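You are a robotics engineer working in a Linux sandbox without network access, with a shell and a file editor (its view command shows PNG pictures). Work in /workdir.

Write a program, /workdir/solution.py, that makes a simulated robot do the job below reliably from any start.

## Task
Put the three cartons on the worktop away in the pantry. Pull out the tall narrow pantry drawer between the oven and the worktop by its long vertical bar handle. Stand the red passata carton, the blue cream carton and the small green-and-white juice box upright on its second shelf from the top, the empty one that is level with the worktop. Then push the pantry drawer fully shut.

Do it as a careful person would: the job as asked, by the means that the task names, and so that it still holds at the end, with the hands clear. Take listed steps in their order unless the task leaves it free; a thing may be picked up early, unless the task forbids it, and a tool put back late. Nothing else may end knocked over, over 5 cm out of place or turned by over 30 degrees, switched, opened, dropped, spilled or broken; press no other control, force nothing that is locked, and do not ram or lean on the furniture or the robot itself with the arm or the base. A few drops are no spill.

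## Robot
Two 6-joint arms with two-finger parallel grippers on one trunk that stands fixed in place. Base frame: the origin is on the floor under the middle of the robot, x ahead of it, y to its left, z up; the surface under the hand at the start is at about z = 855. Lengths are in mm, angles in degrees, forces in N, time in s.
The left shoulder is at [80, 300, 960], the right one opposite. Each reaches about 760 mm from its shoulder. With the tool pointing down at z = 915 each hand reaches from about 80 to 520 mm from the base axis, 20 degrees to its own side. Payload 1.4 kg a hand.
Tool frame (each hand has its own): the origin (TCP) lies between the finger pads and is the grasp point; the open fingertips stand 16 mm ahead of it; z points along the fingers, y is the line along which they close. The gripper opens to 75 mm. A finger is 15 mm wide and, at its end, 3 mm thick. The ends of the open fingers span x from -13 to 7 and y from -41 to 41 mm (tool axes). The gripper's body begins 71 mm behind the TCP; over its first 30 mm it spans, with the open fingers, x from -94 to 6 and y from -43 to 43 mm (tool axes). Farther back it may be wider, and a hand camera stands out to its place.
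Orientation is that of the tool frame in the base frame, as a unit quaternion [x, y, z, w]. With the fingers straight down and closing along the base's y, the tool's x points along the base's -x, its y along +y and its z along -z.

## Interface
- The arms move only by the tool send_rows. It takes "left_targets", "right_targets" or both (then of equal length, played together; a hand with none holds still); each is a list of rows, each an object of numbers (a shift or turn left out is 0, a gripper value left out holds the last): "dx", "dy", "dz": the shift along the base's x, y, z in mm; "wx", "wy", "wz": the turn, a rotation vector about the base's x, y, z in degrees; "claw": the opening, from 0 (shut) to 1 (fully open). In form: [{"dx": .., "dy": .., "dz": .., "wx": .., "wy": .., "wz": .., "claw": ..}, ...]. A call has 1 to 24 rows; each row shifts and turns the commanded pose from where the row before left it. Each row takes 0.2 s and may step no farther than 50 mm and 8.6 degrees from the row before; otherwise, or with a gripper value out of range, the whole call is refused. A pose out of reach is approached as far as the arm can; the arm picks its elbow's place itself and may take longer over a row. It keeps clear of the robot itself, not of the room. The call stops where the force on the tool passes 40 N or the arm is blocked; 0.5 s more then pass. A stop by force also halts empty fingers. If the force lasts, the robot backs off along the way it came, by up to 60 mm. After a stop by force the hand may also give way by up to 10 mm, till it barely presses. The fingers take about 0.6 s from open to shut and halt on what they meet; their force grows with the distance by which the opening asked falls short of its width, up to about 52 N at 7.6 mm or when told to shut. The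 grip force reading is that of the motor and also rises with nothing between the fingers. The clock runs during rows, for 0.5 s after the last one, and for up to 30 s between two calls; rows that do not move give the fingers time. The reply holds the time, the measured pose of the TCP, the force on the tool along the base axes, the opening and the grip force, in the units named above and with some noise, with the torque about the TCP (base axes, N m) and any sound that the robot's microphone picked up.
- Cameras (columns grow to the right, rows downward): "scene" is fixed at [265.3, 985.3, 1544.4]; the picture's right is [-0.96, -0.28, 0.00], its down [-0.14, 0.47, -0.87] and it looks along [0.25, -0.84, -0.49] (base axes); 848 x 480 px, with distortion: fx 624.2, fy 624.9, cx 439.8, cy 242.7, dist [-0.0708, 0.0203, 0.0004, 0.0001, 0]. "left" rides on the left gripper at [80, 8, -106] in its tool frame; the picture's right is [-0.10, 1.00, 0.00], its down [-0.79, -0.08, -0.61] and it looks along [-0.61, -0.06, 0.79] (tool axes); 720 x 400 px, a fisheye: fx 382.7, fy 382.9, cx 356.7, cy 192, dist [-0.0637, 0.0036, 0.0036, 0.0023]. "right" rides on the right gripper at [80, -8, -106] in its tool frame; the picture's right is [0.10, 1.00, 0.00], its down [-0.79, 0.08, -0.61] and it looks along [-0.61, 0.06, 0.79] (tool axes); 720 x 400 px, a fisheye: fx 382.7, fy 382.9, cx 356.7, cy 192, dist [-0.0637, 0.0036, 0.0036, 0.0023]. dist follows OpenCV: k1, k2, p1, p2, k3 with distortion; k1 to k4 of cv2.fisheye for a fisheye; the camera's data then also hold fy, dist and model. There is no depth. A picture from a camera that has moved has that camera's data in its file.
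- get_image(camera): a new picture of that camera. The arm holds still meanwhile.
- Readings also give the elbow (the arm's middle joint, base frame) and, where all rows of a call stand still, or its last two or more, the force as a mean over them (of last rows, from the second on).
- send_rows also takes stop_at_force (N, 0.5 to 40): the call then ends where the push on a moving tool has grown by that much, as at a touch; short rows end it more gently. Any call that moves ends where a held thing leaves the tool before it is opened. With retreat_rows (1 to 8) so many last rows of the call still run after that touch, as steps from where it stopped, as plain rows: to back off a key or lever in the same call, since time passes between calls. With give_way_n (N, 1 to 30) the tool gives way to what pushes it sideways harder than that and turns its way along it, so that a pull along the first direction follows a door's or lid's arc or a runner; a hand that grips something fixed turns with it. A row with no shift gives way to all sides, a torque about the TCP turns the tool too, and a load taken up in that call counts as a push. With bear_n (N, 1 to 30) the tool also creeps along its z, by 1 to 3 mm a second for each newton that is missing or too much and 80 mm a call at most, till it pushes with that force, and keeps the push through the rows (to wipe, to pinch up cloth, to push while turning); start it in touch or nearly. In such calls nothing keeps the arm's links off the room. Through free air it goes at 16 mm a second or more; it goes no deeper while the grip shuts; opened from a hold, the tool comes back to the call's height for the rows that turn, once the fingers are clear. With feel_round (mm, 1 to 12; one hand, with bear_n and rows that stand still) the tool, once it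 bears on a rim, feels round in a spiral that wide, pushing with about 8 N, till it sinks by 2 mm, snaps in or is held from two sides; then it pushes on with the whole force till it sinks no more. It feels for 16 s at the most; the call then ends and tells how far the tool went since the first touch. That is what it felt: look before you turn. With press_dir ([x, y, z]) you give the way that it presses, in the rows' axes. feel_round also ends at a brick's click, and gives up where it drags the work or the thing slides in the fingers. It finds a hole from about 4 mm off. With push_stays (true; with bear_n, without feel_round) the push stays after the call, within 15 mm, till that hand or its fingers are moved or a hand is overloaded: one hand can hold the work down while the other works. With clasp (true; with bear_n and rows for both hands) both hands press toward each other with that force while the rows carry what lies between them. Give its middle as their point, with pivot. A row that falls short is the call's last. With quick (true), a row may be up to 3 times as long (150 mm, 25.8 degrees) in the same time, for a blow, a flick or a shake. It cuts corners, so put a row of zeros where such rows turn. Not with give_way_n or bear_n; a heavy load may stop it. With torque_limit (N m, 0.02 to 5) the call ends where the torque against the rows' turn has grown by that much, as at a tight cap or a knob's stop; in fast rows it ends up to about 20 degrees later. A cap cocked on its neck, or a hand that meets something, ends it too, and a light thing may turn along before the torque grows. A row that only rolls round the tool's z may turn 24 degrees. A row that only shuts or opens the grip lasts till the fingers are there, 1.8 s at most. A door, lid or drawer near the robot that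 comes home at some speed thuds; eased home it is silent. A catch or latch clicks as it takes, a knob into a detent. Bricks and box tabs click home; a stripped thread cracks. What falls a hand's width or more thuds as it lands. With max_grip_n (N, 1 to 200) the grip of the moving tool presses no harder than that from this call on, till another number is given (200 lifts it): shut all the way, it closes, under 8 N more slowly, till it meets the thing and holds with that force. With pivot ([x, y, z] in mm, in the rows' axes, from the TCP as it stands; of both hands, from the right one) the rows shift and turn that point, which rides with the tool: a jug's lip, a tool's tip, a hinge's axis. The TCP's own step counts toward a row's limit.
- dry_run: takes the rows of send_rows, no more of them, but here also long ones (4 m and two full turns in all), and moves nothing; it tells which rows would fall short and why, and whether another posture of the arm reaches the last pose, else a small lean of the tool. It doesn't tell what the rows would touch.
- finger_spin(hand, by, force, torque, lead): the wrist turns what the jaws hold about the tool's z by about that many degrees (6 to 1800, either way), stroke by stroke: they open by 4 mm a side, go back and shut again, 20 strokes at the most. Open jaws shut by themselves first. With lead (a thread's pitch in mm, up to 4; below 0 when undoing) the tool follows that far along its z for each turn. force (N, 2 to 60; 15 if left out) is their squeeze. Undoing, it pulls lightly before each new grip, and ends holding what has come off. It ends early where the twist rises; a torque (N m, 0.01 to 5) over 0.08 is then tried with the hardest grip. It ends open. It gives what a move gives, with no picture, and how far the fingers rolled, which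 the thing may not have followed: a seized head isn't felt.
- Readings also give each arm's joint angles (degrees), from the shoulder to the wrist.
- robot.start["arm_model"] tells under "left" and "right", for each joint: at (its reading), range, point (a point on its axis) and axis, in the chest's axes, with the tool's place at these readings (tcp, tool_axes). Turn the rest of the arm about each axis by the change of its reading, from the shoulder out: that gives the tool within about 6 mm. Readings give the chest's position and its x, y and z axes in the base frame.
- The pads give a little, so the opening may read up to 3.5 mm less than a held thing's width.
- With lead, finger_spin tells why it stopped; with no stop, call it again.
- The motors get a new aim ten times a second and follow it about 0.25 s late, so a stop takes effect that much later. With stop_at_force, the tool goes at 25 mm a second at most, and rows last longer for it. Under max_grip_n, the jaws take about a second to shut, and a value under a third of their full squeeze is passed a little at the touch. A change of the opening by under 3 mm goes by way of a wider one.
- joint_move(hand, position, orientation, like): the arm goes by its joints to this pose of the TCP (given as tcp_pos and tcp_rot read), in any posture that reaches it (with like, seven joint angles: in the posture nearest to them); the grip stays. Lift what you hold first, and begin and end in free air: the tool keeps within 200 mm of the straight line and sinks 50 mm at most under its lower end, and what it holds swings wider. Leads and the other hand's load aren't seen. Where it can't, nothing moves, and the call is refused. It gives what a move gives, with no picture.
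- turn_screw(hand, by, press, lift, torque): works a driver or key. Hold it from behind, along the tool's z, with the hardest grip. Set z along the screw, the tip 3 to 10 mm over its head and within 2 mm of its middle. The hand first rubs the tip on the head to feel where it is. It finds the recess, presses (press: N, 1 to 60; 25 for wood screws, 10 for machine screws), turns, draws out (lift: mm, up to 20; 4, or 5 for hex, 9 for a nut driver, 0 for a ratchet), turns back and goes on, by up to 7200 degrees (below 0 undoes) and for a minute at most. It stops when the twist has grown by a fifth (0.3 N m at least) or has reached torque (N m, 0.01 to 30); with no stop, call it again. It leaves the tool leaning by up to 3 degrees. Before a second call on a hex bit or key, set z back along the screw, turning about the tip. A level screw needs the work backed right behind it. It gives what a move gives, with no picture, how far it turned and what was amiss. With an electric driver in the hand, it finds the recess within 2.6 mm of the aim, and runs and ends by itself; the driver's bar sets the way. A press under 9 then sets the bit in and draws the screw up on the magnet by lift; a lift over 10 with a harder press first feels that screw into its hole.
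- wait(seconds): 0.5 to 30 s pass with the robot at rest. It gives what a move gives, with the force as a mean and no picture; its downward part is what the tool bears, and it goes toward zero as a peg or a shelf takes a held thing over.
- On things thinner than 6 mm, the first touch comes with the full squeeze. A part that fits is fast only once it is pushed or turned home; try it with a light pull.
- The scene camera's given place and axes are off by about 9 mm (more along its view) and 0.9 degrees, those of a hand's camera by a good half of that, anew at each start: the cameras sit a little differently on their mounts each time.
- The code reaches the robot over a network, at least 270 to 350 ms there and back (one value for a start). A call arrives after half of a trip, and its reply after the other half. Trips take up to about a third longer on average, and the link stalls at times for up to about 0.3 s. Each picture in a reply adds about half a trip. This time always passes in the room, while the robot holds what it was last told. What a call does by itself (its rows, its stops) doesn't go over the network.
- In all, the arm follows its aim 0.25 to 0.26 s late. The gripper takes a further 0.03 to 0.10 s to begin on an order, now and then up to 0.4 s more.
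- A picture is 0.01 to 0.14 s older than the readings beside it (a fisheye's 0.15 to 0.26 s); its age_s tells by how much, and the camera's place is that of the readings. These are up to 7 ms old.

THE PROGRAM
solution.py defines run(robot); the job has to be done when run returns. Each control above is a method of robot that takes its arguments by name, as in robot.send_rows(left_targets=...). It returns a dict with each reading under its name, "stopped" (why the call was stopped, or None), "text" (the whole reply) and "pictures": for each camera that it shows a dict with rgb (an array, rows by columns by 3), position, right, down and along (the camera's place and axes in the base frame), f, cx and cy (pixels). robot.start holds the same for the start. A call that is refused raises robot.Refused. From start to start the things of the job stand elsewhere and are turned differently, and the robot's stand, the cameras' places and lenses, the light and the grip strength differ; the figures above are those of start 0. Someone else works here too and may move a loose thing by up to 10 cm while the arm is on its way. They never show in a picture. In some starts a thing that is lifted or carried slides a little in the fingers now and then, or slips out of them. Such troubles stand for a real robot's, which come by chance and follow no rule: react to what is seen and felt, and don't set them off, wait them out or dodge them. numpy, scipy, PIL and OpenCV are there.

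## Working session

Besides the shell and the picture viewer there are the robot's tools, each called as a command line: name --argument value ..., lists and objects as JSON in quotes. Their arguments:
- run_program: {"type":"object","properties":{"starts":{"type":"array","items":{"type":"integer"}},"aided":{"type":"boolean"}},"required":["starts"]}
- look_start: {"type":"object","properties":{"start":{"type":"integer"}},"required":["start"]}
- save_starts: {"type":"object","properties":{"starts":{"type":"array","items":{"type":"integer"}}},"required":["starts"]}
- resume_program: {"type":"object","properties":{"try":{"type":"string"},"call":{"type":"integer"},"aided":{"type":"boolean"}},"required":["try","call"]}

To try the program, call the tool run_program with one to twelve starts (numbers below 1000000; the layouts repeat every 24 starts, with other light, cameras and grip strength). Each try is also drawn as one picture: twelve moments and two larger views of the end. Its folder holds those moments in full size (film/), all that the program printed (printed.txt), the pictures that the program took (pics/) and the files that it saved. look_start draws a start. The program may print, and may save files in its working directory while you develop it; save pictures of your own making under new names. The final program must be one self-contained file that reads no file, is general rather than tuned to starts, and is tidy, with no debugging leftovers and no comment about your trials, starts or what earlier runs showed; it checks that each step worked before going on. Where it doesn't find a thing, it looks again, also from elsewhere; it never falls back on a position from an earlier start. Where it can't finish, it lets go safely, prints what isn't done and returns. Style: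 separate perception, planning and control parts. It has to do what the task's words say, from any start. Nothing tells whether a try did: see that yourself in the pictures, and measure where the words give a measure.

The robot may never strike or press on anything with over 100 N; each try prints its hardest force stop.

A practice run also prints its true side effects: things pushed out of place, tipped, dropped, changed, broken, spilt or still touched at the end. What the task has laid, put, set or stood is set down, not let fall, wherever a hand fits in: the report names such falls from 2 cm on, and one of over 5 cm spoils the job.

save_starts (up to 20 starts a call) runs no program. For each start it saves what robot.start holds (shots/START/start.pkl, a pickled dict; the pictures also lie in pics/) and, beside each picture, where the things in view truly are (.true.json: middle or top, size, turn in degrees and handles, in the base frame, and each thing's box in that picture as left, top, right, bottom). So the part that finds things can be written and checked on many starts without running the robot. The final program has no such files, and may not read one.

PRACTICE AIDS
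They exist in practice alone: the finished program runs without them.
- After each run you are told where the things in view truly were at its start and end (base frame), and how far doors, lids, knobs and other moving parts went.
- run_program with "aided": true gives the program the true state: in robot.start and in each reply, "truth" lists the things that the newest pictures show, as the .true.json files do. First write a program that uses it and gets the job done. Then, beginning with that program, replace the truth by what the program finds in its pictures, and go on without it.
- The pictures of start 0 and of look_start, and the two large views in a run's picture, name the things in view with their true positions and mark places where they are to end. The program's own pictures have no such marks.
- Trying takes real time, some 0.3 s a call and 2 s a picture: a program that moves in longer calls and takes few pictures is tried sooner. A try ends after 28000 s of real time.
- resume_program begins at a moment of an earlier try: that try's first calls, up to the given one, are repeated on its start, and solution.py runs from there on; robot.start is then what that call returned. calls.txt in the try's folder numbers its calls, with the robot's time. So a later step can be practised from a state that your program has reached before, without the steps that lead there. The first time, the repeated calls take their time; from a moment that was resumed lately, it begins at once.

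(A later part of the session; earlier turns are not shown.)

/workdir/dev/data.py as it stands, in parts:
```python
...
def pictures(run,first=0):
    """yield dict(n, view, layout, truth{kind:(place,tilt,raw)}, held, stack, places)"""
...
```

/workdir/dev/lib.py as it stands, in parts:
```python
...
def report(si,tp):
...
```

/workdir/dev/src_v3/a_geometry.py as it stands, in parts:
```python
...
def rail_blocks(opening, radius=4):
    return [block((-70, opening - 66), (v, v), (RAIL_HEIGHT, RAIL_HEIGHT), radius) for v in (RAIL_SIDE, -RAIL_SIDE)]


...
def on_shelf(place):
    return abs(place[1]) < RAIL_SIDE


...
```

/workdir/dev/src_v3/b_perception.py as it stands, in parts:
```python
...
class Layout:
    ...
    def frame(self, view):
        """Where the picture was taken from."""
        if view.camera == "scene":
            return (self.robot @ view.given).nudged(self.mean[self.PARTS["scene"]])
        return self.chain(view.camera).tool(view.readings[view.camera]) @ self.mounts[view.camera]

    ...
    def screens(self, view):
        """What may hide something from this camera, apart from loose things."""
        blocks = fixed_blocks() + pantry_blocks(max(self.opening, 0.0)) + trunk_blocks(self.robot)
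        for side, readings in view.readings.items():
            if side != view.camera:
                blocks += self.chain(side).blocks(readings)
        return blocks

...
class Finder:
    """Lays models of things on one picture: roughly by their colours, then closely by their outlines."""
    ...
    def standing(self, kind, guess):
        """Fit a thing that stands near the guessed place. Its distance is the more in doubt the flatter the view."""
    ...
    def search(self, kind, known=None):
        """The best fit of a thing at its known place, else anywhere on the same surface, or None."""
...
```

```bash
cd /workdir && grep -n "blocked" runs/009_start26/printed.txt | cut -c1-200; grep -h -o "heard=.*" runs/009_*/printed.txt | sort | uniq -c
```

```text
88:    #45 t167 l n5 at [-152.7  442.6  974.  -177.3    8. ] err [  3.2   1.  -24.9] rot 3.9 F [-0.1  0.  -0.4] w 46.6 55.2 stopped in row 5 (left hand): the arm was blocked; the commanded pose is now
90:  ! take Blocked('the left arm stopped: stopped in row 5 (left hand): the arm was blocked; the commanded pose is now the measured one')
91:! move_cartons Blocked('the left arm stopped: stopped in row 5 (left hand): the arm was blocked; the commanded pose is now the measured one')
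92:Trouble: the left arm stopped: stopped in row 5 (left hand): the arm was blocked; the commanded pose is now the measured one.
137:    #66 t238 l n2 at [-134.1  443.8  963.  -177.2   15. ] err [  5.3   0.1 -19.5] rot 3.6 F [ 0.1 -0.4 -1.3] w 46.4 54.7 stopped in row 2 (left hand): the arm was blocked; the commanded pose is no
139:  ! take Blocked('the left arm stopped: stopped in row 2 (left hand): the arm was blocked; the commanded pose is now the measured one')
140:! move_cartons Blocked('the left arm stopped: stopped in row 2 (left hand): the arm was blocked; the commanded pose is now the measured one')
141:Trouble: the left arm stopped: stopped in row 2 (left hand): the arm was blocked; the commanded pose is now the measured one.
     10 heard=click
```

```bash
cd /workdir && sed -n '70,160p' runs/009_start26/printed.txt | grep -v "layout \[" | sed 's/  */ /g; s/\[ /[/g; s/\. / /g; s/ carton//g' | cut -c1-190; cat dev/t_lag.py
```

```text
 #36 t144 l n15 at [61.7 474.2 964.7 -163.6 41.5] err [1.9 0.9 -0.3] rot 0.7 F [2.5 -1.9 0.3] w 46.2 0.1 
 #37 t145 l n2 at [61.7 474.2 964.7 -163.6 41.5] err [2 0.7 -0.5] rot 0.7 F [4.5 -2 -1.1] w 75.0 0.0 
 #38 get_image {'camera': 'left'} TRUTH {op: 415.2; juice: [-230.5 642.1 855 -18 0 ]; passata: [-154.9 444.8 855 2 0 ]; cream: [-379 527.5 855 -46 0 ]}
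 < note_things cpu 3.8 {juice box: [-233.1 645.2 855 156.4] m0.72 s1.00 o0.88; passata: [-154.8 442.4 855 184.3] m0.87 s1.00 o0.99; cup: [-498.7 678.1 855 4.9] m0.97 s0.44 o0.00}
 < replanned cpu 0.0 Move(0.7 left [passata t0 p8 h84 b0])
 #39 t152 l n9 at [-76.4 446.4 950.1 -177 8 ] err [0.8 -0.3 0.2] rot 0.7 F [2.4 0.1 2.7] w 75.0 0.1 
 #40 get_image {'camera': 'left'} TRUTH {op: 415.2; juice: [-230.5 642.1 855 -18 0 ]; passata: [-154.9 444.8 855 2 0 ]; cream: [-379 527.5 855 -46 0 ]}
 < note_things cpu 2.7 {cream: [-374.2 525.4 855 133.9] m0.37 s0.91 o0.60; juice box: [-229.6 642.1 855 162 ] m0.46 s1.00 o0.92; cup: [-499.2 679.3 855 2.8] m0.96 s1.00 o0.00; passata: [-150
 < replanned cpu 0.0 Move(0.7 left [passata t0 p8 h84 b0])
 < approach cpu 7.3 Move(0.7 left [passata t0 p8 h84 b0])
 > take Move(0.7 left [passata t0 p8 h84 b0])
 #41 t160 l n14 at [-152.7 442.6 939 -177.3 8 ] err [0.6 0.7 -1.2] rot 0.4 F [9.1 0.5 0.6] w 75.0 0.2 
 #42 t161 l n2 at [-152.7 442.6 939 -177.3 8 ] err [0.7 1 -1.9] rot 0.4 F [6.4 -0 1.1] w 46.6 54.9 
 #43 get_image {'camera': 'left'} TRUTH {op: 415.2; juice: [-230.5 642.1 855 -18 0 ]; passata: [-154.9 446.2 855 2 1 ]; cream: [-379 527.5 855 -46 0 ]; red: [-495 676 855 0 0.]}
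 #44 t164 l n6 at [-152.6 443.3 938.1 -177.4 8.1] err [-0 -0.1 -0.6] rot 0.5 F [7.3 -0.3 0.1] w 46.6 55.1 
 #45 t167 l n5 at [-152.7 442.6 974 -177.3 8 ] err [3.2 1 -24.9] rot 3.9 F [-0.1 0 -0.4] w 46.6 55.2 stopped in row 5 (left hand): the arm was blocked; the commanded pose is now the measured
 #46 wait {'seconds': 0.5} TRUTH {op: 415.2; juice: [-230.5 642.1 855 -18 0 ]; passata: [-149.9 444.1 864 1 4 ]; cream: [-379 527.5 855 -46 0 ]; red: [-495 676 855 0 0.]}
 ! take Blocked('the left arm stopped: stopped in row 5 (left hand): the arm was blocked; the commanded pose is now the measured one')
! move_cartons Blocked('the left arm stopped: stopped in row 5 (left hand): the arm was blocked; the commanded pose is now the measured one')
Trouble: the left arm stopped: stopped in row 5 (left hand): the arm was blocked; the commanded pose is now the measured one.
> move_cartons
 > resume left
 #47 get_image {'camera': 'left'} TRUTH {op: 415.2; juice: [-230.5 642.1 855 -18 0 ]; passata: [-149.9 444.1 864 1 4 ]; cream: [-379 527.5 855 -46 0 ]; red: [-495 676 855 0 0.]}
 < hold False [passata t0 p8 h84 b1]
 > stand left 855.0
 #48 get_image {'camera': 'left'} TRUTH {op: 415.2; juice: [-230.5 642.1 855 -18 0 ]; passata: [-149.9 444.1 864 1 4 ]; cream: [-379 527.5 855 -46 0 ]; red: [-495 676 855 0 0.]}
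 < hold False [passata t0 p8 h84 b1]
 #49 t176 l n12 at [-141.6 443.6 939 -177.7 8 ] err [-1 -0.6 -1.8] rot 0.5 F [-11.3 1.3 -2.2] w 46.6 55.5 
 #50 t178 l n6 at [-141.6 443.6 939 -177.7 8 ] err [-0.5 0.6 -4.4] rot 0.4 F [-2.8 0.5 0.1] w 46.6 54.7 
 #51 t180 l n3 at [-141.6 443.6 934.5 -177.7 8 ] err [-0.3 1.6 -1.9] rot 0.3 F [3.9 -0.5 4.2] w 46.6 55.4 
 #52 t182 l n6 at [-141.6 443.6 934.5 -177.7 8 ] err [-0.6 0.6 -0.7] rot 0.4 F [2.3 -0.1 3 ] w 46.6 54.6 
 > release left 855.0
 #53 t184 l n2 at [-141.6 443.6 934.5 -177.7 8 ] err [-0.3 0.7 -3.5] rot 0.4 F [2.4 -0.2 2.2] w 66.6 0.1 
 #54 t187 l n13 at [-62.5 446.7 945.7 -177.7 8 ] err [1.4 -2.3 -15.1] rot 2.0 F [-5.5 -0.6 -1.9] w 66.6 0.1 
 #55 get_image {'camera': 'left'} TRUTH {op: 415.2; juice: [-230.5 642.1 855 -18 0 ]; passata: [-147.1 444.1 855 1 0 ]; cream: [-379 527.5 855 -46 0 ]}
 > locate
 < locate cpu 0.0 (passata,cream,juice box)
 > next_pick (passata,cream,juice box) {1}
 < next_pick cpu 22.3 (Move(8.3 left [passata t0 p15 h73 b9]),None)
 > approach Move(8.3 left [passata t0 p15 h73 b9])
 < replanned cpu 0.0 Move(2.0 left [passata t0 p15 h73 b9])
 > watch left [..] [-65.1 447 1046.1 -178.1 30 ] 280
 #56 t214 l n10 at [61.8 473.9 964.7 -163.7 41.5] err [0.7 -1 -9.1] rot 1.0 F [-2.9 -0.6 -1.7] w 66.6 0.1 
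 #57 t215 l n2 at [61.8 473.9 964.7 -163.7 41.5] err [0.9 -1.3 -8.6] rot 1.0 F [0.6 -0.2 -1.5] w 75.1 0.0 
 #58 get_image {'camera': 'left'} TRUTH {op: 415.2; juice: [-230.5 642.1 855 -18 0 ]; passata: [-147.1 444.1 855 1 0 ]; cream: [-379 527.5 855 -46 0 ]}
 < note_things cpu 3.3 {cream: [-538.8 522.9 855 158.8] m0.42 s0.32 o0.81; juice box: [-232.3 645.3 855 156.3] m0.77 s1.00 o0.87; passata: [-146.5 442.2 855 -175.5] m0.89 s1.00 o0.99; cup: [
 < replanned cpu 0.0 Move(2.0 left [passata t0 p15 h73 b9])
 #59 t222 l n8 at [-66.7 448.1 946.1 -176.5 15 ] err [0.4 -0.1 -2.5] rot 0.7 F [6.3 -0.7 1.2] w 75.1 0.0 
 #60 get_image {'camera': 'left'} TRUTH {op: 415.2; juice: [-230.5 642.1 855 -18 0 ]; passata: [-147.1 444.1 855 1 0 ]; cream: [-379 527.5 855 -46 0 ]}
 < note_things cpu 2.6 {cream: [-379.8 527.7 855 133.4] m0.41 s1.00 o0.65; juice box: [-230.5 643.3 855 162.2] m0.52 s1.00 o0.93; cup: [-498.4 679.4 855 3.6] m0.95 s1.00 o0.00; passata: [-14
 < replanned cpu 0.0 Move(2.0 left [passata t0 p15 h73 b9])
 < approach cpu 6.5 Move(2.0 left [passata t0 p15 h73 b9])
 > take Move(2.0 left [passata t0 p15 h73 b9])
 #61 t229 l n12 at [-134.1 443.8 928 -177.2 15 ] err [-0.4 0.4 -0.7] rot 0.4 F [10.7 -0.5 0.5] w 75.1 0.0 
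 #62 t231 l n2 at [-134.1 443.8 928 -177.2 15 ] err [-0.7 0 -0.2] rot 0.4 F [1.8 0.4 2.3] w 46.4 54.9 
 #63 get_image {'camera': 'left'} TRUTH {op: 415.2; juice: [-230.5 642.1 855 -18 0 ]; passata: [-147.1 444.1 855 2 0 ]; cream: [-379 527.5 855 -46 0 ]; red: [-495 676 855 0 0.]}
 #64 t234 l n6 at [-133.9 443.8 926.3 -177.2 15.1] err [-1.1 -0.1 1.5] rot 0.1 F [-2 0.8 -1.1] w 46.4 54.7 
 #65 t236 l n6 at [-134.1 443.8 963 -177.2 15 ] err [1.3 -1.4 -7.2] rot 0.7 F [-5 1.8 -5.4] w 46.4 54.7 
 #66 t238 l n2 at [-134.1 443.8 963 -177.2 15 ] err [5.3 0.1 -19.5] rot 3.6 F [0.1 -0.4 -1.3] w 46.4 54.7 stopped in row 2 (left hand): the arm was blocked; the commanded pose is now the mea
 #67 wait {'seconds': 0.5} TRUTH {op: 415.2; juice: [-230.5 642.1 855 -18 0 ]; passata: [-139.3 444.8 869 2 3 ]; cream: [-379 527.5 855 -46 0 ]; red: [-495 676 855 0 0.]}
 ! take Blocked('the left arm stopped: stopped in row 2 (left hand): the arm was blocked; the commanded pose is now the measured one')
! move_cartons Blocked('the left arm stopped: stopped in row 2 (left hand): the arm was blocked; the commanded pose is now the measured one')
Trouble: the left arm stopped: stopped in row 2 (left hand): the arm was blocked; the commanded pose is now the measured one.
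> move_cartons
 > resume left
 #68 get_image {'camera': 'left'} TRUTH {op: 415.2; juice: [-230.5 642.1 855 -18 0 ]; passata: [-139.3 444.8 869 2 3 ]; cream: [-379 527.5 855 -46 0 ]; red: [-495 676 855 0 0.]}
 < hold False [passata t0 p15 h73 b10]
 > stand left 855.0
 #69 get_image {'camera': 'left'} TRUTH {op: 415.2; juice: [-230.5 642.1 855 -18 0 ]; passata: [-139.3 444.8 868 2 3 ]; cream: [-379 527.5 855 -46 0 ]; red: [-495 676 855 0 0.]}
 < hold False [passata t0 p15 h73 b10]
 #70 t248 l n12 at [-122.5 444.2 928 -177.1 15 ] err [-0.6 0.3 -1.4] rot 0.6 F [-6.4 0.5 -1.4] w 46.4 54.8 
 #71 t250 l n6 at [-122.5 444.2 928 -177.1 15 ] err [-0.6 1 -3.9] rot 0.2 F [-0.4 0.2 0.2] w 46.4 55.0 
 #72 t251 l n3 at [-122.5 444.2 924.1 -177.1 15 ] err [-0.4 1.2 -1.7] rot 0.2 F [5.5 -0.2 3.8] w 46.4 54.9 
 #73 t253 l n6 at [-122.5 444.2 924.1 -177.1 15 ] err [-0.6 1.1 -0.3] rot 0.2 F [1.7 0.1 2.8] w 46.4 55.1 
 > release left 855.0
 #74 t255 l n2 at [-122.5 444.2 924.1 -177.1 15 ] err [-0.2 0.7 -2 ] rot 0.2 F [2 -0.2 2.2] w 65.5 0.1 
 #75 t258 l n11 at [-55 447.7 942.2 -177.1 15 ] err [1.4 -0.4 -14.5] rot 1.8 F [-8.4 -0.3 -2.1] w 65.5 0.0 
 #76 get_image {'camera': 'left'} TRUTH {op: 415.2; juice: [-230.5 642.1 855 -18 0 ]; passata: [-136.5 443.4 855 2 0 ]; cream: [-379 527.5 855 -46 0 ]}
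 > locate
# command-minus-measured at the end of each call
from lib import *
out=[]
for run in sys.argv[1:]:
    L=pickle.load(open(f'runs/{run}/log.pkl','rb')); prev=L[0]['reply']; cmd={s:reading_frame(prev,s) for s in SIDES}
    for n,e in enumerate(L):
        r=e['reply']
        if e['name']=='send_rows':
            s='left' if 'left_targets' in e['kw'] else 'right'; rows=e['kw'][s+'_targets']; c=cmd[s]; before=c.p-reading_frame(prev,s).p
            for w in rows: c=Frame(c.p+[w.get(k,0) for k in('dx','dy','dz')],Rotation.from_rotvec([w.get(k,0) for k in('wx','wy','wz')],degrees=True).as_matrix()@c.R)
            m=reading_frame(r,s); out.append((np.linalg.norm(c.p-m.p),run,n,len(rows),before,c.p-m.p,np.degrees(Rotation.from_matrix(c.R@m.R.T).magnitude()),e['stack'][1:],r['stopped'] or ''))
            if r['stopped']: print(r['text'][:600]); print([[round(w.get(k,0),1) for k in('dx','dy','dz')] for w in rows],before)
            cmd[s]=c
        if e['name']=='wait':
            cmd[s]=Frame(m.p+[0,0,25],m.R)
        if 'left_tcp_pos' in r: prev=r
out.sort(key=lambda o:-o[0])
for o in out[:30]: print('%.1f'%o[0],*o[1:6],'%.1f'%o[6],'/'.join(o[7]),o[8][:30])
```

```bash
cd /workdir && python3 dev/t_lag.py 009_start26 009_start24 009_start47 009_start30 009_start31 009_start39 009_start40 2>&1 | cut -c1-420 | head -60
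```

```text
time_s: 166.6
left_tcp_pos: [547.0, -215.9, 976.9]
left_tcp_rot: [0.243, 0.707, -0.258, 0.612]
left_contact_force: [0.1, -0.1, -0.4]
left_wrist_torque: [-0.05, -0.02, -0.01]
left_grip_width: 46.6
left_finger_force: 55.2
left_joint angles: [47.7, 53.8, 0.0, 65.4, -22.4, 95.9, 4.6]
left_elbow: [214.6, 129.4, 1113.7]
right_tcp_pos: [152.2, -591.0, 1123.9]
right_tcp_rot: [0.506, 0.753, -0.259, 0.331]
right_contact_force: [0.5, -0.2, -0.1]
right_wrist_torque: [0.01, 0.0, 0.01]
right_grip_width: 75.3
right_finger_force: 0.1
right_joint angles: [-71.7, -21.7, 0.0, 100.2, 51.8, 90.4, -3.9]
right_elbow
[[-0.7, 0.9, 22.0], [-0.1, 0.6, 8.7], [-0.1, 0.8, 12.0], [-0.1, 0.5, 8.0], [-0.0, 0.3, 4.0]] [ 4.6 -2.8 21.6]
time_s: 237.8
left_tcp_pos: [533.6, -203.0, 971.2]
left_tcp_rot: [0.249, 0.745, -0.241, 0.57]
left_contact_force: [0.2, 0.3, -1.3]
left_wrist_torque: [-0.05, -0.03, 0.02]
left_grip_width: 46.4
left_finger_force: 54.7
left_joint angles: [47.8, 50.1, 0.0, 67.2, -13.7, 96.1, 5.9]
left_elbow: [209.4, 136.7, 1126.8]
right_tcp_pos: [152.1, -591.1, 1123.8]
right_tcp_rot: [0.507, 0.753, -0.259, 0.33]
right_contact_force: [0.4, 0.1, 0.4]
right_wrist_torque: [0.0, -0.01, -0.01]
right_grip_width: 75.3
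right_finger_force: 0.0
right_joint angles: [-71.7, -21.7, 0.0, 100.2, 51.8, 90.4, -3.9]
right_elbow: [3
[[-0.4, -1.5, 7.4], [0, 0, 0]] [ 0.4 -2.  53.1]
73.1 009_start26 66 2 [ 0.4 -2.  53.1] [ 3.9 -5.2 72.8] 6.3 take stopped in row 2 (left hand): 
64.9 009_start26 45 5 [ 4.6 -2.8 21.6] [ 6.1 -2.3 64.6] 9.1 take stopped in row 5 (left hand): 
53.8 009_start26 87 2 [ 0.8 -0.2 52.4] [-0.2 -0.8 53.8] 2.8 take 
53.1 009_start26 65 6 [ 1.6 -1.3 26.4] [ 0.4 -2.  53.1] 2.8 take 
52.4 009_start26 86 6 [ 1.9 -0.1 26.4] [ 0.8 -0.2 52.4] 2.5 take 
51.9 009_start39 118 5 [ 3.  -2.3 20.8] [ 2.9 -2.4 51.7] 6.3 take 
50.6 009_start30 215 6 [ 4.4 -1.9 18.7] [ 5.5 -1.7 50.3] 6.2 take 
48.2 009_start30 216 2 [ 5.5 -1.7 50.3] [ 4.3 -0.5 48. ] 6.1 take 
46.5 009_start24 161 2 [ 0.5 -0.4 45.5] [-0.9  1.  46.5] 5.9 take 
45.5 009_start24 160 6 [ 2.6  2.7 21.1] [ 0.5 -0.4 45.5] 5.3 take 
44.2 009_start24 187 2 [ 2.5 -4.8 43.3] [ 2.7 -4.9 43.8] 5.8 take 
44.1 009_start31 96 6 [ 8.   1.8 19.7] [ 6.7  2.  43.5] 5.8 take 
43.7 009_start24 186 6 [ 1.7 -4.8 15. ] [ 2.5 -4.8 43.3] 5.6 take 
39.7 009_start31 97 2 [ 6.7  2.  43.5] [ 5.9  1.4 39.3] 5.6 take 
39.7 009_start47 71 2 [ 3.8  3.4 38.2] [ 3.4  3.4 39.4] 5.3 take 
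38.5 009_start47 70 6 [ 4.4  2.4 14.4] [ 3.8  3.4 38.2] 5.0 take 
37.1 009_start39 119 2 [ 2.9 -2.4 51.7] [ 0.8 -1.4 37.1] 4.8 take 
36.2 009_start26 137 6 [-1.9  3.8 12.9] [-2.2  2.  36.1] 0.2 take 
36.1 009_start47 144 6 [-1.3  0.3 -3. ] [ -6.4  -3.6 -35.3] 6.1 shelve/stand 
34.4 009_start26 191 6 [-1.8  2.2 22.8] [-2.7  3.5 34.1] 0.4 take 
34.1 009_start26 49 12 [ 0.1 -0.1 25.3] [-3.2  0.9 34. ] 0.5 resume/stand 
33.9 009_start40 104 6 [ 1.3 -4.1 10.7] [-0.1 -4.  33.6] 5.0 take 
33.3 009_start26 70 12 [ 0.1  0.  25.2] [-2.1  0.9 33.2] 0.3 resume/stand 
32.5 009_start24 189 17 [ 2.7 -4.9 43.8] [ 1.9 -5.  32. ] 5.8 shelve 
```

```bash
cd /workdir && cat dev/t_stat.py dev/t_stat2.py dev/data.py dev/lib.py dev/t_kitchen.py
```

```text
# collect sightings vs truth on logged pictures -> dev/stat.pkl
from data import *
from multiprocessing import Pool
def one(run):
    out=[]
    for d in pictures(run):
        if d['held'] or not d['stack'] or not any(s in d['stack'] for s in('approach','look_for')): continue
        v=d['view']; lay=d['layout']; f=Finder(v,lay.frame(v),lay.screens(v)+rail_blocks(lay.opening,10))
        kinds=[k for k in CARTONS if k in d['places'] and (on_shelf(d['places'][k])==('check_shelf' in d['stack']))]+[CUP]
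        for k,s in find_things(f,kinds,d['places']).items():
            if k is CUP or k not in d['truth']: continue
            tp=d['truth'][k][0]; e=s.place-tp; e[3]=wrap(e[3],180); ray=tp[:2]-f.frame.p[:2]; r=unit(ray)
            head=abs(wrap(np.degrees(np.arctan2(r[1],r[0]))-tp[3],90))
            out.append((run,d['n'],k.name,v.camera,on_shelf(tp),np.linalg.norm(ray),f.frame.p[2],head,e[:2]@r,e[:2]@[-r[1],r[0]],e[3],np.sqrt(r@s.cov[:2,:2]@r),np.sqrt(s.cov[3,3]),s.match,s.shown,s.outline,s.sure))
    return out
if __name__=='__main__':
    with Pool(2) as p: R=sum(p.map(one,sys.argv[1:]),[])
    pickle.dump(R,open('dev/stat.pkl','wb'))
import pickle,numpy as np
R=pickle.load(open('dev/stat.pkl','rb')); A=np.array([r[4:] for r in R],float)
shelf,d,z,head,ea,el,ey,sa,sy,m,sh,o,sure=A.T
rms=lambda x:np.sqrt(np.mean(x**2))
for name,sel in [('shelf',shelf>0)]+[(f'd{a}-{b} head{h0}-{h1} shown{s0}-{s1}',(shelf==0)&(d>=a)&(d<b)&(head>=h0)&(head<h1)&(sh>=s0)&(sh<s1)) for a,b in((0,200),(200,330),(330,900)) for h0,h1 in((0,14),(14,46)) for s0,s1 in((0,.88),(.88,2))]:
    for su in (1,0):
        s=sel&(sure==su)
        if s.sum(): print(f'{name:38s} sure{su} n{s.sum():3d} along {rms(ea[s]):5.1f}/{rms(sa[s]):4.1f} max {abs(ea[s]).max():4.0f} lat {rms(el[s]):4.1f} max {abs(el[s]).max():3.0f} yaw {rms(ey[s]):4.1f}/{rms(sy[s]):4.1f} max {abs(ey[s]).max():3.0f}')
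for r,a in zip(R,A):
    if a[-1] and (abs(a[4])>12 or abs(a[5])>8 or abs(a[6])>12): print(r[:4],np.round(a,2).tolist())
from lib import *
KINDS={k.name:k for k in (*CARTONS,CUP)}
def layout_of(st):
    L=Layout(st['mean'][:3],{k:Frame(p,R) for k,(p,R) in st['mounts'].items()}); m,c=st['mean'],st['cov']
    if len(m)==22:
        i=np.r_[0:15,17:23,25]; L.mean[i]=m; L.cov[np.ix_(i,i)]=c
    else: L.mean,L.cov=m,c
    return L
def pictures(run,first=0):
    """yield dict(n, view, layout, truth{kind:(place,tilt,raw)}, held, stack, places)"""
    L=pickle.load(open(f'runs/{run}/log.pkl','rb')); n0=int(run.split('start')[1])%24; read=L[0]['reply']
    T0={t['name']:t for t in L[0]['reply'].get('truth') or []}
    d=T0.get('narrow pantry drawer')
    if d:
        u=unit(np.array(d['axis'],float)); rob=Frame(np.array(d['handles'][0])*[1,1,0]-u*d['now'],np.array([u,[-u[1],u[0],0],[0,0,1]]).T).inverse()
    else: rob=true_robot(n0)
    a=np.degrees(np.arctan2(rob.R[1,0],rob.R[0,0]))
    cal=next(i for i,e in enumerate(L) if e['stack'] and e['stack'][0]!='survey') if any(e['stack'] and e['stack'][0]!='survey' for e in L) else len(L)-1
    for n,e in enumerate(L):
        if 'left_tcp_pos' in e['reply']: read=e['reply']
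        if n<first: continue
        for cam,p in e['reply']['pictures'].items():
            st=L[min(max(n+1,cal),len(L)-1)]['state']; lay=layout_of(st)
            v=mkview(cam,{**p,'rgb':cv2.imdecode(p['rgb'],1)},read)
            if cam!='scene': v.mask_hand(lay.mounts[cam],read[cam+'_grip_width'])
            tr={}
            for t in e['reply'].get('truth') or []:
                if t['name'] in NAMES: tr[NAMES[t['name']]]=(np.r_[rob.out(np.array([t['centre']],float))[0,:2],t['foot_top_z'][0],wrap(t['yaw']+a)],t['tilt'],t)
            held=e['state']['held'] if e['state'] else {}
            yield dict(n=n,view=v,layout=lay,truth=tr,held={s:Hold(KINDS[h[0]],*h[1:]) for s,h in held.items()},stack=e['stack'],rob=rob,read=read,
                       places={KINDS[k]:p for k,p in (e['state']['places'] if e['state'] else {}).items()})
import sys,os,glob,time,pickle,json
os.environ.setdefault('OMP_NUM_THREADS','1'); os.environ.setdefault('OPENBLAS_NUM_THREADS','1')
sys.path.insert(0,'/workdir/dev'); sys.path.insert(0,'/workdir')
import util
from util import truth,kframe,start,loadpic
os.system('cd /workdir && cat src/[a-e]_*.py > dev/_sol%d.py'%os.getpid())
import importlib; S=importlib.import_module('_sol%d'%os.getpid())
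import atexit; atexit.register(lambda p='/workdir/dev/_sol%d.py'%os.getpid(): os.remove(p))
globals().update({k:v for k,v in vars(S).items() if not k.startswith('__')})
np.set_printoptions(linewidth=200,suppress=True,precision=1)
NAMES={'passata carton':PASSATA,'double cream carton':CREAM,'juice box':JUICE,'red cup':CUP}
def true_robot(n):
    o,R=kframe(n); return Frame(o,R).inverse()
def true_places(n,T=None):
    rob=true_robot(n); T=T or truth(n); a=np.degrees(np.arctan2(rob.R[1,0],rob.R[0,0])); out={}
    for k,kind in NAMES.items():
        if k in T: out[kind]=np.r_[rob.out(np.array([T[k]['centre']]))[0,:2],T[k].get('foot_top_z',[855])[0],wrap(T[k]['yaw']+a)]
    return out
def mkview(cam,pic,read):
    v=View(cam,pic,{})
    for s in SIDES: v.readings[s]=arm_chain(Frame(),s).readings(reading_frame(read,s))
    return v
def mounts_of(s): return {h:reading_frame(s,h).inverse()@View(h,s['pictures'][h],{}).given for h in SIDES}
def stand_of(n):
    r=true_robot(n); return np.r_[r.p[:2],np.degrees(np.arctan2(r.R[1,0],r.R[0,0]))]
def draw_edges(L,v,im=None):
    im=np.clip(v.rgb[...,::-1]*1.3,0,255).astype(np.uint8).copy() if im is None else im
    f=L.frame(v); m=EdgeMarks(v,f,kitchen_edges(L.opening,f.p),L.screens(v))
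    for p in m.pixels: cv2.circle(im,tuple((p*8).astype(int)),8,(0,255,0),-1,shift=3)
    return im
def montage(ims,cols,path='pics/a.png',scale=1):
    h=max(i.shape[0] for i in ims); w=max(i.shape[1] for i in ims)
    ims=[np.pad(i,((0,h-i.shape[0]),(0,w-i.shape[1]),(0,0))) for i in ims]
    while len(ims)%cols: ims.append(ims[0]*0)
    im=np.vstack([np.hstack(ims[i:i+cols]) for i in range(0,len(ims),cols)])
    cv2.imwrite(path,cv2.resize(im,None,fx=scale,fy=scale,interpolation=cv2.INTER_AREA))
def draw_box(im,v,frame,kind,F,col=(0,255,255)):
    uv=v.pixels(frame.into(F.out(corners(kind)[:8])))
    for i in range(8):
        for k in (1,2,4):
            if i&k and min(uv[i,0],uv[i^k,0])>-5000: cv2.line(im,tuple((uv[i]*8).astype(int)),tuple((uv[i^k]*8).astype(int)),col,1,cv2.LINE_AA,3)
def report(si,tp):
    out=''
    for k in (*CARTONS,CUP):
        if k in si:
            s=si[k]; e=s.place-tp[k] if k in tp else s.place; e[3]=wrap(e[3],180)*(k is not CUP)
            out+=f' | {k.name[:4]} {e[0]:4.0f}{e[1]:4.0f}{e[3]:4.0f} sd{np.sqrt(s.cov[3,3]):3.0f} m{s.match:.2f} s{s.shown:.2f} o{s.outline:.2f} {s.pixels:5.0f}'
        else: out+=f' | {k.name[:4]} '+'-'*36
    return out
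from lib import *
for n in map(int,sys.argv[1:]):
    s=start(n); t=time.time(); v=mkview('scene',s['pictures']['scene'],s)
    Ls=find_kitchen(v,mounts_of(s)); e=[L.mean[:3]-stand_of(n) for L in Ls]
    wrong=[L.score for L in Ls if np.abs((L.mean[:3]-Ls[0].mean[:3])*[1,1,10]).max()>30]
    print(n,'err',e[0],'score',round(Ls[0].score),'next',round(wrong[0]) if wrong else None,'nright',len(Ls)-len(wrong),'found %.2f'%Ls[0].fitted(v)[1],'sd',np.sqrt(np.diag(Ls[0].cov))[:3],np.round(kitchen_yaws(v)),'%.1fs'%(time.time()-t),flush=True)
```

```bash
cd /workdir && cat > dev/t_appr.py <<'EOF'
# target sightings during approach, from printed.txt
import re,sys
for run in sys.argv[1:]:
    lines=open(f'runs/{run}/printed.txt').read().split('\n'); tgt=None
    for l in lines:
        m=re.match(r'\s*> approach Move\(\S+ (\w+) \[(.*?) (t\d+ p\S+ h\d+ b\d+)',l)
        if m: tgt=m.group(2); out=f'{run[-7:]} {m.group(1)[0]} {tgt[:5]} {m.group(3):17s}'
        elif tgt and 'TRUTH' in l:
            t=re.search(tgt.split()[0]+r': \[(.*?)\]',l); tr=list(map(float,t.group(1).split())) if t else None
        elif tgt and '< note_things' in l:
            s=re.search(tgt+r': \[(.*?)\] (m\S+ s\S+ o[\d.]+)',l)
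            if s and tr:
                p=list(map(float,s.group(1).split())); out+=f' | {p[0]-tr[0]:3.0f}{p[1]-tr[1]:3.0f}{(p[3]-tr[3]+90)%180-90:3.0f} {s.group(2).replace("0.",".")}'
            else: out+=' | '+(s.group(2) if s else 'none')
        elif tgt and re.match(r'\s*[<!] approach',l): print(out,'FAIL' if '!' in l[:6] else ''); tgt=None
EOF
python3 dev/t_appr.py $(ls runs | grep 009_)
```

```text
start24 r juice t0 p32 h69 b0     | none |   4  2  6 m1.12 s.55 o.90 
start24 l juice t0 p15 h80 b0     | none |   5 -3  6 m.77 s.87 o.93 
start24 r cream t0 p32 h84 b0     |  -1 -1  0 m1.06 s1.00 o.97 |  -5  1-10 m1.00 s.96 o.86 
start24 l cream t90 p8 h84 b0     |   1 -1 -0 m.68 s1.00 o.81 |  -1 -0  0 m.71 s.68 o.84 
start24 r passa t120 p10 h132 b0  |   1 -4  1 m.82 s1.00 o.90 | none FAIL
start24 r passa t105 p10 h132 b0  |  -2  2 -7 m.81 s1.00 o.69 | none FAIL
start24 r passa t135 p10 h132 b0  |   3 -2  2 m.82 s1.00 o.95 |  -1  2 -1 m.90 s.36 o.84 
start24 l passa t0 p8 h84 b18     |   2  3 -4 m.77 s.96 o.98 |   3  0 -2 m1.02 s.95 o.90 
start26 l passa t0 p8 h84 b0      |   0 -2  2 m.87 s1.00 o.99 |   4 -2 -0 m.85 s.92 o.95 
start26 l passa t0 p15 h73 b9     |   1 -2  4 m.89 s1.00 o.99 |   4  0 -0 m.87 s.93 o.94 
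start26 l passa t0 p21 h73 b9     |   0 -2  3 m.92 s1.00 o.99 |   3 -0 -0 m.75 s.94 o.96 
start26 r juice t90 p32 h69 b0    |  -2 -0  3 m.95 s1.00 o.92 |  -2 -9 -9 m1.19 s.94 o.84 
start26 l juice t0 p15 h69 b0     |  -3 -5  8 m.90 s1.00 o.91 |   4  0  0 m.92 s.97 o.95 
start26 r cream t90 p32 h84 b0    |   1  0  0 m.60 s1.00 o.67 |   0  4 -4 m.72 s.74 o.86 
start26 l cream t0 p15 h73 b0     |  -4  2  2 m.48 s.99 o.88 |  -2 -1  6 m1.00 s.95 o.93 
start29 r passa t0 p26 h73 b18    |   2  1  0 m.82 s1.00 o.76 |   5  1 -0 m1.04 s.97 o.99 
start29 r juice t0 p26 h80 b11    |   1  2 -1 m.89 s.87 o.88 |  -3 -5 11 m1.23 s.38 o.84 
start29 r cream t90 p26 h95 b13   |   2  2  0 m.70 s1.00 o.66 |   4  3 -6 m.73 s.66 o.82 
start30 r juice t90 p42 h69 b0    |   0  0  0 m1.11 s1.00 o.73 |  -4 -3 14 m1.17 s.87 o.70 |  -6 -7 10 m1.19 s.54 o.71 
start30 l juice t0 p15 h80 b0     |  -3 -3  2 m.76 s.35 o.90 |   3 -2 -1 m.88 s.90 o.97 
start30 r cream t90 p32 h84 b0    |   0  3  1 m.72 s1.00 o.90 |  -1  6 -6 m.73 s.79 o.86 
start30 l cream t0 p8 h84 b13     |  -3  1 -5 m1.05 s1.00 o.96 |   1 -8  9 m.89 s.95 o.84 |   1  1 -4 m.98 s.94 o.88 |   1 -7  7 m.95 s.95 o.90 FAIL
start30 l cream t0 p15 h73 b13    |  -3 -1  4 m1.03 s1.00 o.97 |  -1  2 -6 m1.02 s.98 o.91 |  -2 -5  5 m1.01 s.97 o.93 |  -1  2 -7 m1.03 s.97 o.91 FAIL
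start30 l passa t0 p8 h84 b18     |   2  0 -1 m.69 s1.00 o.89 FAIL
start30 r cream t90 p26 h84 b0    |   2  1 -0 m.64 s1.00 o.74 |   0  2 -1 m.73 s.81 o.85 
start30 l cream t90 p8 h84 b0     |  -2 -0 -0 m.71 s1.00 o.91 |  -1 -1 -1 m.78 s.70 o.84 
start30 r passa t0 p26 h84 b0     |  -1 -0 -1 m.80 s1.00 o.84 |   0  5  0 m.97 s.95 o.97 
start30 l passa t0 p8 h84 b0      |  -3  1 -2 m.94 s.89 o.97 |   2 -2  1 m1.04 s.95 o.97 
start31 r juice t0 p15 h80 b0     |  -0 -8 -0 m.90 s1.00 o.66 |  -1 -6 -3 m.90 s.96 o.96 
start31 r cream t90 p15 h95 b6    |   1  2 -1 m.52 s1.00 o.79 |   7 -0  0 m.75 s.60 o.89 
start31 r passa t0 p15 h95 b18    |   3  0 -0 m.73 s1.00 o.96 |   4  3 -1 m.81 s.96 o.95 
start33 r juice t90 p26 h80 b8    |   3  2 -0 m1.01 s1.00 o.73 |  -7  1-12 m1.19 s.85 o.87 
start33 r cream t90 p26 h84 b13   |  -1  2 -4 m.66 s1.00 o.90 |   2  1 -2 m.74 s.78 o.83 
start33 r passa t0 p42 h95 b0     |   3 -9 13 m.82 s1.00 o.78 |   2 -5  7 m.79 s.96 o.81 
start33 r passa t0 p8 h84 b9      | none |   6  1 -0 m1.09 s.95 o.97 
start35 r cream t0 p15 h95 b0     |  -2 -1  2 m.59 s1.00 o.89 |  -2  2 -6 m1.01 s.93 o.93 
start35 r passa t0 p21 h84 b18    |   2  1  1 m.76 s1.00 o.84 |   6  1 -3 m1.01 s.95 o.97 
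start35 r juice t90 p26 h69 b4    |   0 -4  2 m1.09 s1.00 o.92 |  -5  2  6 m1.28 s.89 o.91 |  -0  0  3 m1.37 s.88 o.70 |  -3  2 -2 m1.38 s.89 o.92 
start37 r cream t0 p21 h84 b0     |  -1  0 -1 m.62 s1.00 o.89 |   0  3 -0 m1.07 s.97 o.97 
start37 r juice t0 p21 h80 b0     |  -0  2 -2 m.93 s.84 o.93 |   8  3  5 m.98 s.98 o.96 
start37 r passa t0 p21 h84 b18    |  -2 -1  0 m.70 s1.00 o.75 |  -3 -2  3 m.88 s.85 o.94 
start38 r juice t90 p26 h80 b8    |   2  0 -0 m1.14 s1.00 o.71 |  -4 -7-11 m1.22 s.64 o.84 
start38 r cream t0 p26 h63 b13    |   3  2  0 m.68 s1.00 o.79 |  -2 -0 -7 m1.05 s.99 o.91 
start38 r passa t0 p26 h63 b18    |   2 -0 -1 m.79 s1.00 o.77 |   2  2  0 m1.07 s.98 o.96 
start39 r cream t90 p26 h84 b0    |  -2 -1 -1 m.60 s1.00 o.85 |   1  1  6 m.65 s.72 o.86 
start39 l cream t90 p8 h84 b0     |  -1  2 -1 m.62 s1.00 o.78 |  -0  0 -0 m.74 s.67 o.80 
start39 r passa t0 p26 h84 b0     |   0  1  1 m.86 s1.00 o.91 |   0  4 -0 m.93 s.96 o.97 
start39 l passa t0 p8 h84 b0      |  -2  0  0 m.35 s1.00 o.97 |   3 -2  2 m1.09 s.95 o.97 
start39 r juice t0 p32 h69 b0     |   2 -0  3 m.88 s1.00 o.89 |   2  5 -5 m1.14 s.97 o.95 
start39 l juice t0 p15 h69 b0     |  -2  0  1 m1.12 s1.00 o.94 |   2 -0  2 m1.04 s.97 o.95 
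start40 r juice t0 p26 h69 b5     |  -2 -2  8 m.82 s1.00 o.86 |   2 -1  3 m1.30 s.99 o.97 
start40 r cream t0 p21 h95 b13    |   0  3 -2 m.64 s1.00 o.88 |  -2  3 -0 m1.07 s.98 o.95 
start40 r passa t90 p25 h135 b0   |  -7 -2  1 m.81 s1.00 o.88 |   2  3-10 m.82 s.39 o.88 
start40 r passa t0 p15 h73 b9     |   5  1  0 m.81 s1.00 o.70 |   4 -1  2 m1.06 s.97 o.94 
start47 r juice t90 p21 h80 b8    |   4 -2  3 m1.22 s.97 o.64 |   3  1  1 m1.29 s.79 o.72 
start47 r passa t0 p15 h95 b18    |   2 -0 -2 m.80 s1.00 o.70 |   2  2 -1 m.90 s.95 o.93 
start47 r cream t120 p-4 h129 b7  |   1  2 -1 m.59 s.99 o.62 | none FAIL
start47 r cream t105 p-4 h129 b7  |   5  0  2 m.55 s1.00 o.88 | none FAIL
start47 r cream t135 p-4 h129 b7  |   1  2 -1 m.59 s1.00 o.68 |   6  7  1 m.68 s.33 o.72 
start47 r cream t90 p8 h84 b0     |   3 -0  1 m.61 s.99 o.64 |   2  0  1 m.71 s.70 o.84 
```

```bash
cd /workdir && for r in 24 33; do grep -n -A7 "> approach" runs/009_start$r/printed.txt | grep "approach\|get_image" | cut -c1-150 | sed 's/  */ /g' ; done; cat dev/sshow.py
```

```text
66: > approach Move(17.8 right [juice box t0 p32 h69 b0])
72- #38 get_image {'camera': 'right'} TRUTH {op: 414.1; juice: [-194.5 516.9 855. 47. 0. ]; passata: [-143.5 205.8 855. -49. 0. 
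112: > approach Move(6.1 left [juice box t0 p15 h80 b0])
118- #58 get_image {'camera': 'left'} TRUTH {op: 414.1; juice: [-144.2 438.4 855. -2. 0. ]; passata: [-143.5 205.8 855. -49. 0. 
166: > approach Move(17.3 right [cream carton t0 p32 h84 b0])
173- #85 get_image {'camera': 'right'} TRUTH {op: 414.1; juice: [ 15.6 63.6 850. 68. 0. ]; passata: [-143.5 205.8 855. -49. 0. ]; c
213: > approach Move(6.4 left [cream carton t90 p8 h84 b0])
220- #106 get_image {'camera': 'left'} TRUTH {op: 414.1; juice: [ 15.6 63.6 850. 68. 0. ]; passata: [-143.5 205.8 855. -49. 0. ]; c
270: > approach Move(38.0 right [passata carton t120 p10 h132 b0])
277- #135 get_image {'camera': 'right'} TRUTH {op: 414.1; juice: [ 15.6 63.6 850. 68. 0. ]; passata: [-143.5 205.8 855. -49. 0. ]; 
299: > approach Move(37.2 right [passata carton t105 p10 h132 b0])
304- #142 get_image {'camera': 'right'} TRUTH {op: 414.1; juice: [ 15.6 63.6 850. 68. 0. ]; passata: [-143.5 205.8 855. -49. 0. ]; 
326: > approach Move(37.2 right [passata carton t135 p10 h132 b0])
331- #149 get_image {'camera': 'right'} TRUTH {op: 414.1; juice: [ 15.6 63.6 850. 68. 0. ]; passata: [-143.5 205.8 855. -49. 0. ]; 
380: > approach Move(10.5 left [passata carton t0 p8 h84 b18])
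387- #179 get_image {'camera': 'left'} TRUTH {op: 414.1; juice: [ 15.6 63.6 850. 68. 0. ]; passata: [-164.8 433.5 855. -30. 0. ]; c
67: > approach Move(19.5 right [juice box t90 p26 h80 b8])
74- #40 get_image {'camera': 'right'} TRUTH {op: 402.4; juice: [-258. 403. 855. -89. 0.]; passata: [-270. 250. 855. 40. 0.]; cream: 
120: > approach Move(21.3 right [cream carton t90 p26 h84 b13])
125- #63 get_image {'camera': 'right'} TRUTH {op: 402.4; juice: [ 30. 83. 850. 3. 0.]; passata: [-270. 250. 855. 40. 0.]; cream: [-34
173: > approach Move(51.5 right [passata carton t0 p42 h95 b0])
178- #88 get_image {'camera': 'right'} TRUTH {op: 402.4; juice: [ 30. 83. 850. 3. 0.]; passata: [-270. 250. 855. 40. 0.]; cream: [256
219: > approach Move(35.8 right [passata carton t0 p8 h84 b9])
224- #108 get_image {'camera': 'right'} TRUTH {op: 402.4; juice: [ 30. 83. 850. 3. 0.]; passata: [-164. 357. 855. -32. 0.]; cream: [25
# sshow.py cols run:n .. : sightings (yellow) and truth (green) overlays
from data import *
ims=[]
for a in sys.argv[2:]:
    run,n=a.split(':'); run=run.replace('_','_start'); d=next(pictures(run,int(n))); v=d['view']; lay=d['layout']
    f=Finder(v,lay.frame(v),lay.screens(v)+rail_blocks(lay.opening,10))
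    kinds=[k for k in (*CARTONS,CUP) if not (k in d['places'] and on_shelf(d['places'][k]))]
    si=find_things(f,kinds,d['places']); im=np.clip(v.rgb[...,::-1]*1.2,0,255).astype(np.uint8).copy()
    for k,s in si.items(): draw_box(im,v,f.frame,k,upright(s.place))
    for k,(p,t,_) in d['truth'].items(): draw_box(im,v,f.frame,k,upright(p),(0,255,0))
    print(a,report(si,{k:p[0] for k,p in d['truth'].items()})); ims.append(im)
montage(ims,int(sys.argv[1]))
```

```bash
cd /workdir && python3 dev/sshow.py 2 009_24:38 009_24:58 009_33:108 009_24:137
```

```text
009_24:38  | pass   -5  -5  -3 sd  3 m0.83 s1.00 o0.73  3137 | crea ------------------------------------ | juic ------------------------------------ | cup ------------------------------------
009_24:58  | pass   -3  -2  -2 sd  3 m0.82 s1.00 o1.00  6295 | crea ------------------------------------ | juic ------------------------------------ | cup -541 545   0 sd 10 m0.96 s0.90 o0.00  2186
009_33:108  | pass ------------------------------------ | crea ------------------------------------ | juic ------------------------------------ | cup -496 590  -0 sd 10 m0.95 s1.00 o0.00  2672
009_24:137  | pass ------------------------------------ | crea ------------------------------------ | juic ------------------------------------ | cup -150 172  -0 sd 10 m0.42 s0.37 o0.00  4618
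```

View /workdir/pics/a.png

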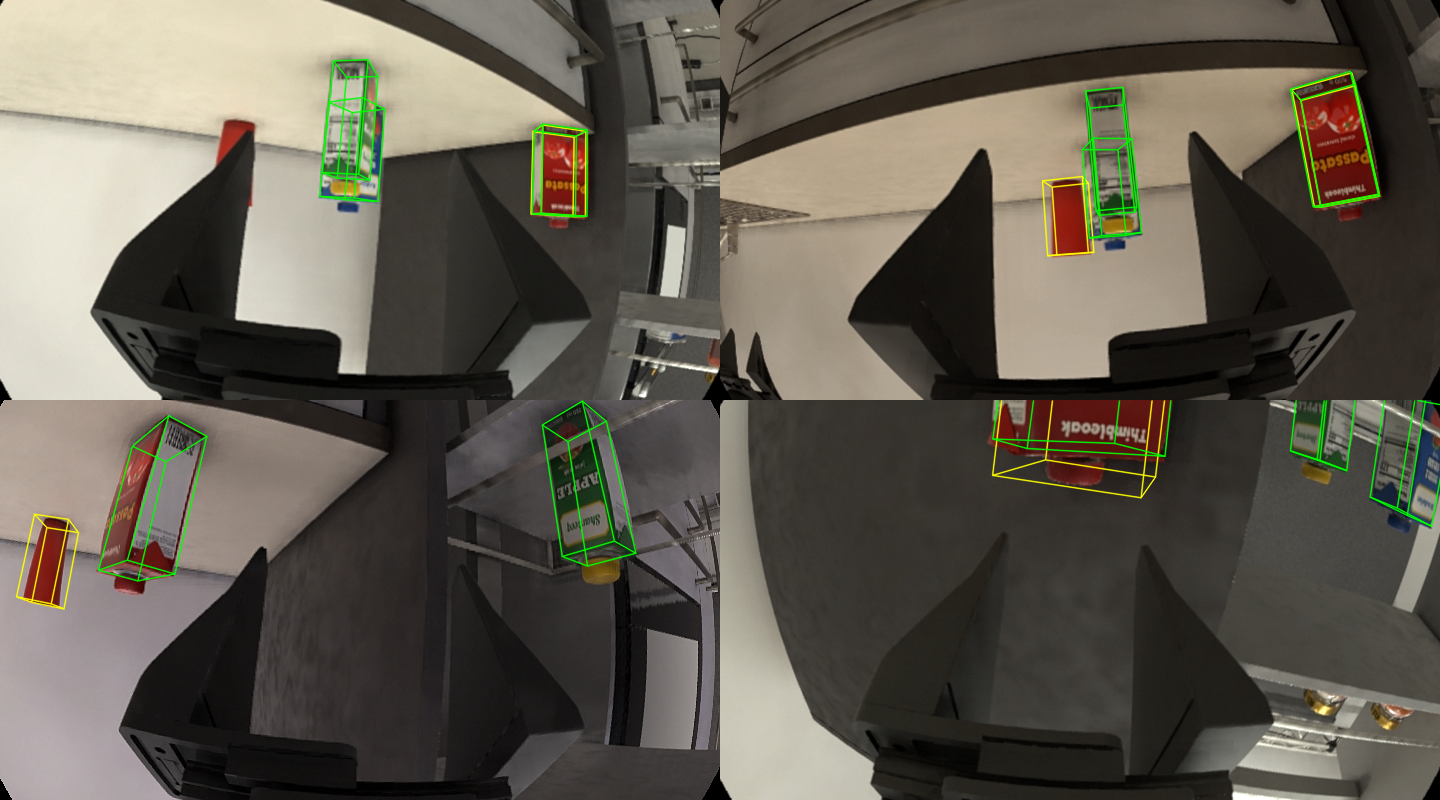

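```bash
cd /workdir && cat > dev/t_at.py <<'EOF'
from data import *
for a in sys.argv[1:]:
    run,n=a.split(':'); run=run.replace('_','_start'); d=next(pictures(run,int(n))); v=d['view']; lay=d['layout']
    f=Finder(v,lay.frame(v),lay.screens(v)+rail_blocks(lay.opening,10))
    si={k:f.standing(k,p) for k,p in d['places'].items() if not on_shelf(p)}
    print(a,report(si,{k:p[0] for k,p in d['truth'].items()}))
EOF
grep -n -B3 "! approach" runs/009_start47/printed.txt runs/009_start24/printed.txt | grep get_image | cut -c1-90
python3 dev/t_at.py 009_24:38 009_24:58 009_33:108 009_24:137 009_24:144
```

```text
runs/009_start47/printed.txt-184-      #91 get_image {'camera': 'right'} TRUTH {op: 418.2;
runs/009_start47/printed.txt-211-      #98 get_image {'camera': 'right'} TRUTH {op: 418.2;
runs/009_start24/printed.txt-282-      #137 get_image {'camera': 'right'} TRUTH {op: 414.1
runs/009_start24/printed.txt-309-      #144 get_image {'camera': 'right'} TRUTH {op: 414.1
009_24:38  | pass   -5  -5  -3 sd  3 m0.83 s1.00 o0.73  3137 | crea    3   2  -4 sd  3 m-0.33 s1.00 o0.74  -703 | juic   -8   1 -13 sd  2 m0.88 s1.00 o0.93   644 | cup -537 542  -0 sd 10 m0.94 s0.07 o0.00   199
009_24:58  | pass   -3  -2  -2 sd  3 m0.82 s1.00 o1.00  6295 | crea   -1  -3 -74 sd  3 m-0.39 s1.00 o0.70  -335 | juic    1  -2   5 sd  2 m1.13 s1.00 o0.94   961 | cup -544 546   0 sd 10 m0.94 s1.00 o0.00  2352
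009_33:108  | pass    0   1  -0 sd  2 m0.26 s1.00 o0.90  1350 | crea ------------------------------------ | juic ------------------------------------ | cup -496 590  -0 sd 10 m0.95 s1.00 o0.00  2672
009_24:137  | pass   -1   1  -1 sd  2 m0.90 s0.29 o0.77  8361 | crea ------------------------------------ | juic ------------------------------------ | cup -536 543   0 sd 10 m0.00 s0.00 o0.00     0
009_24:144  | pass   -2  -3   1 sd  3 m0.88 s0.29 o0.96  9456 | crea ------------------------------------ | juic ------------------------------------ | cup -536 544   0 sd 10 m0.00 s0.00 o0.00     0
```

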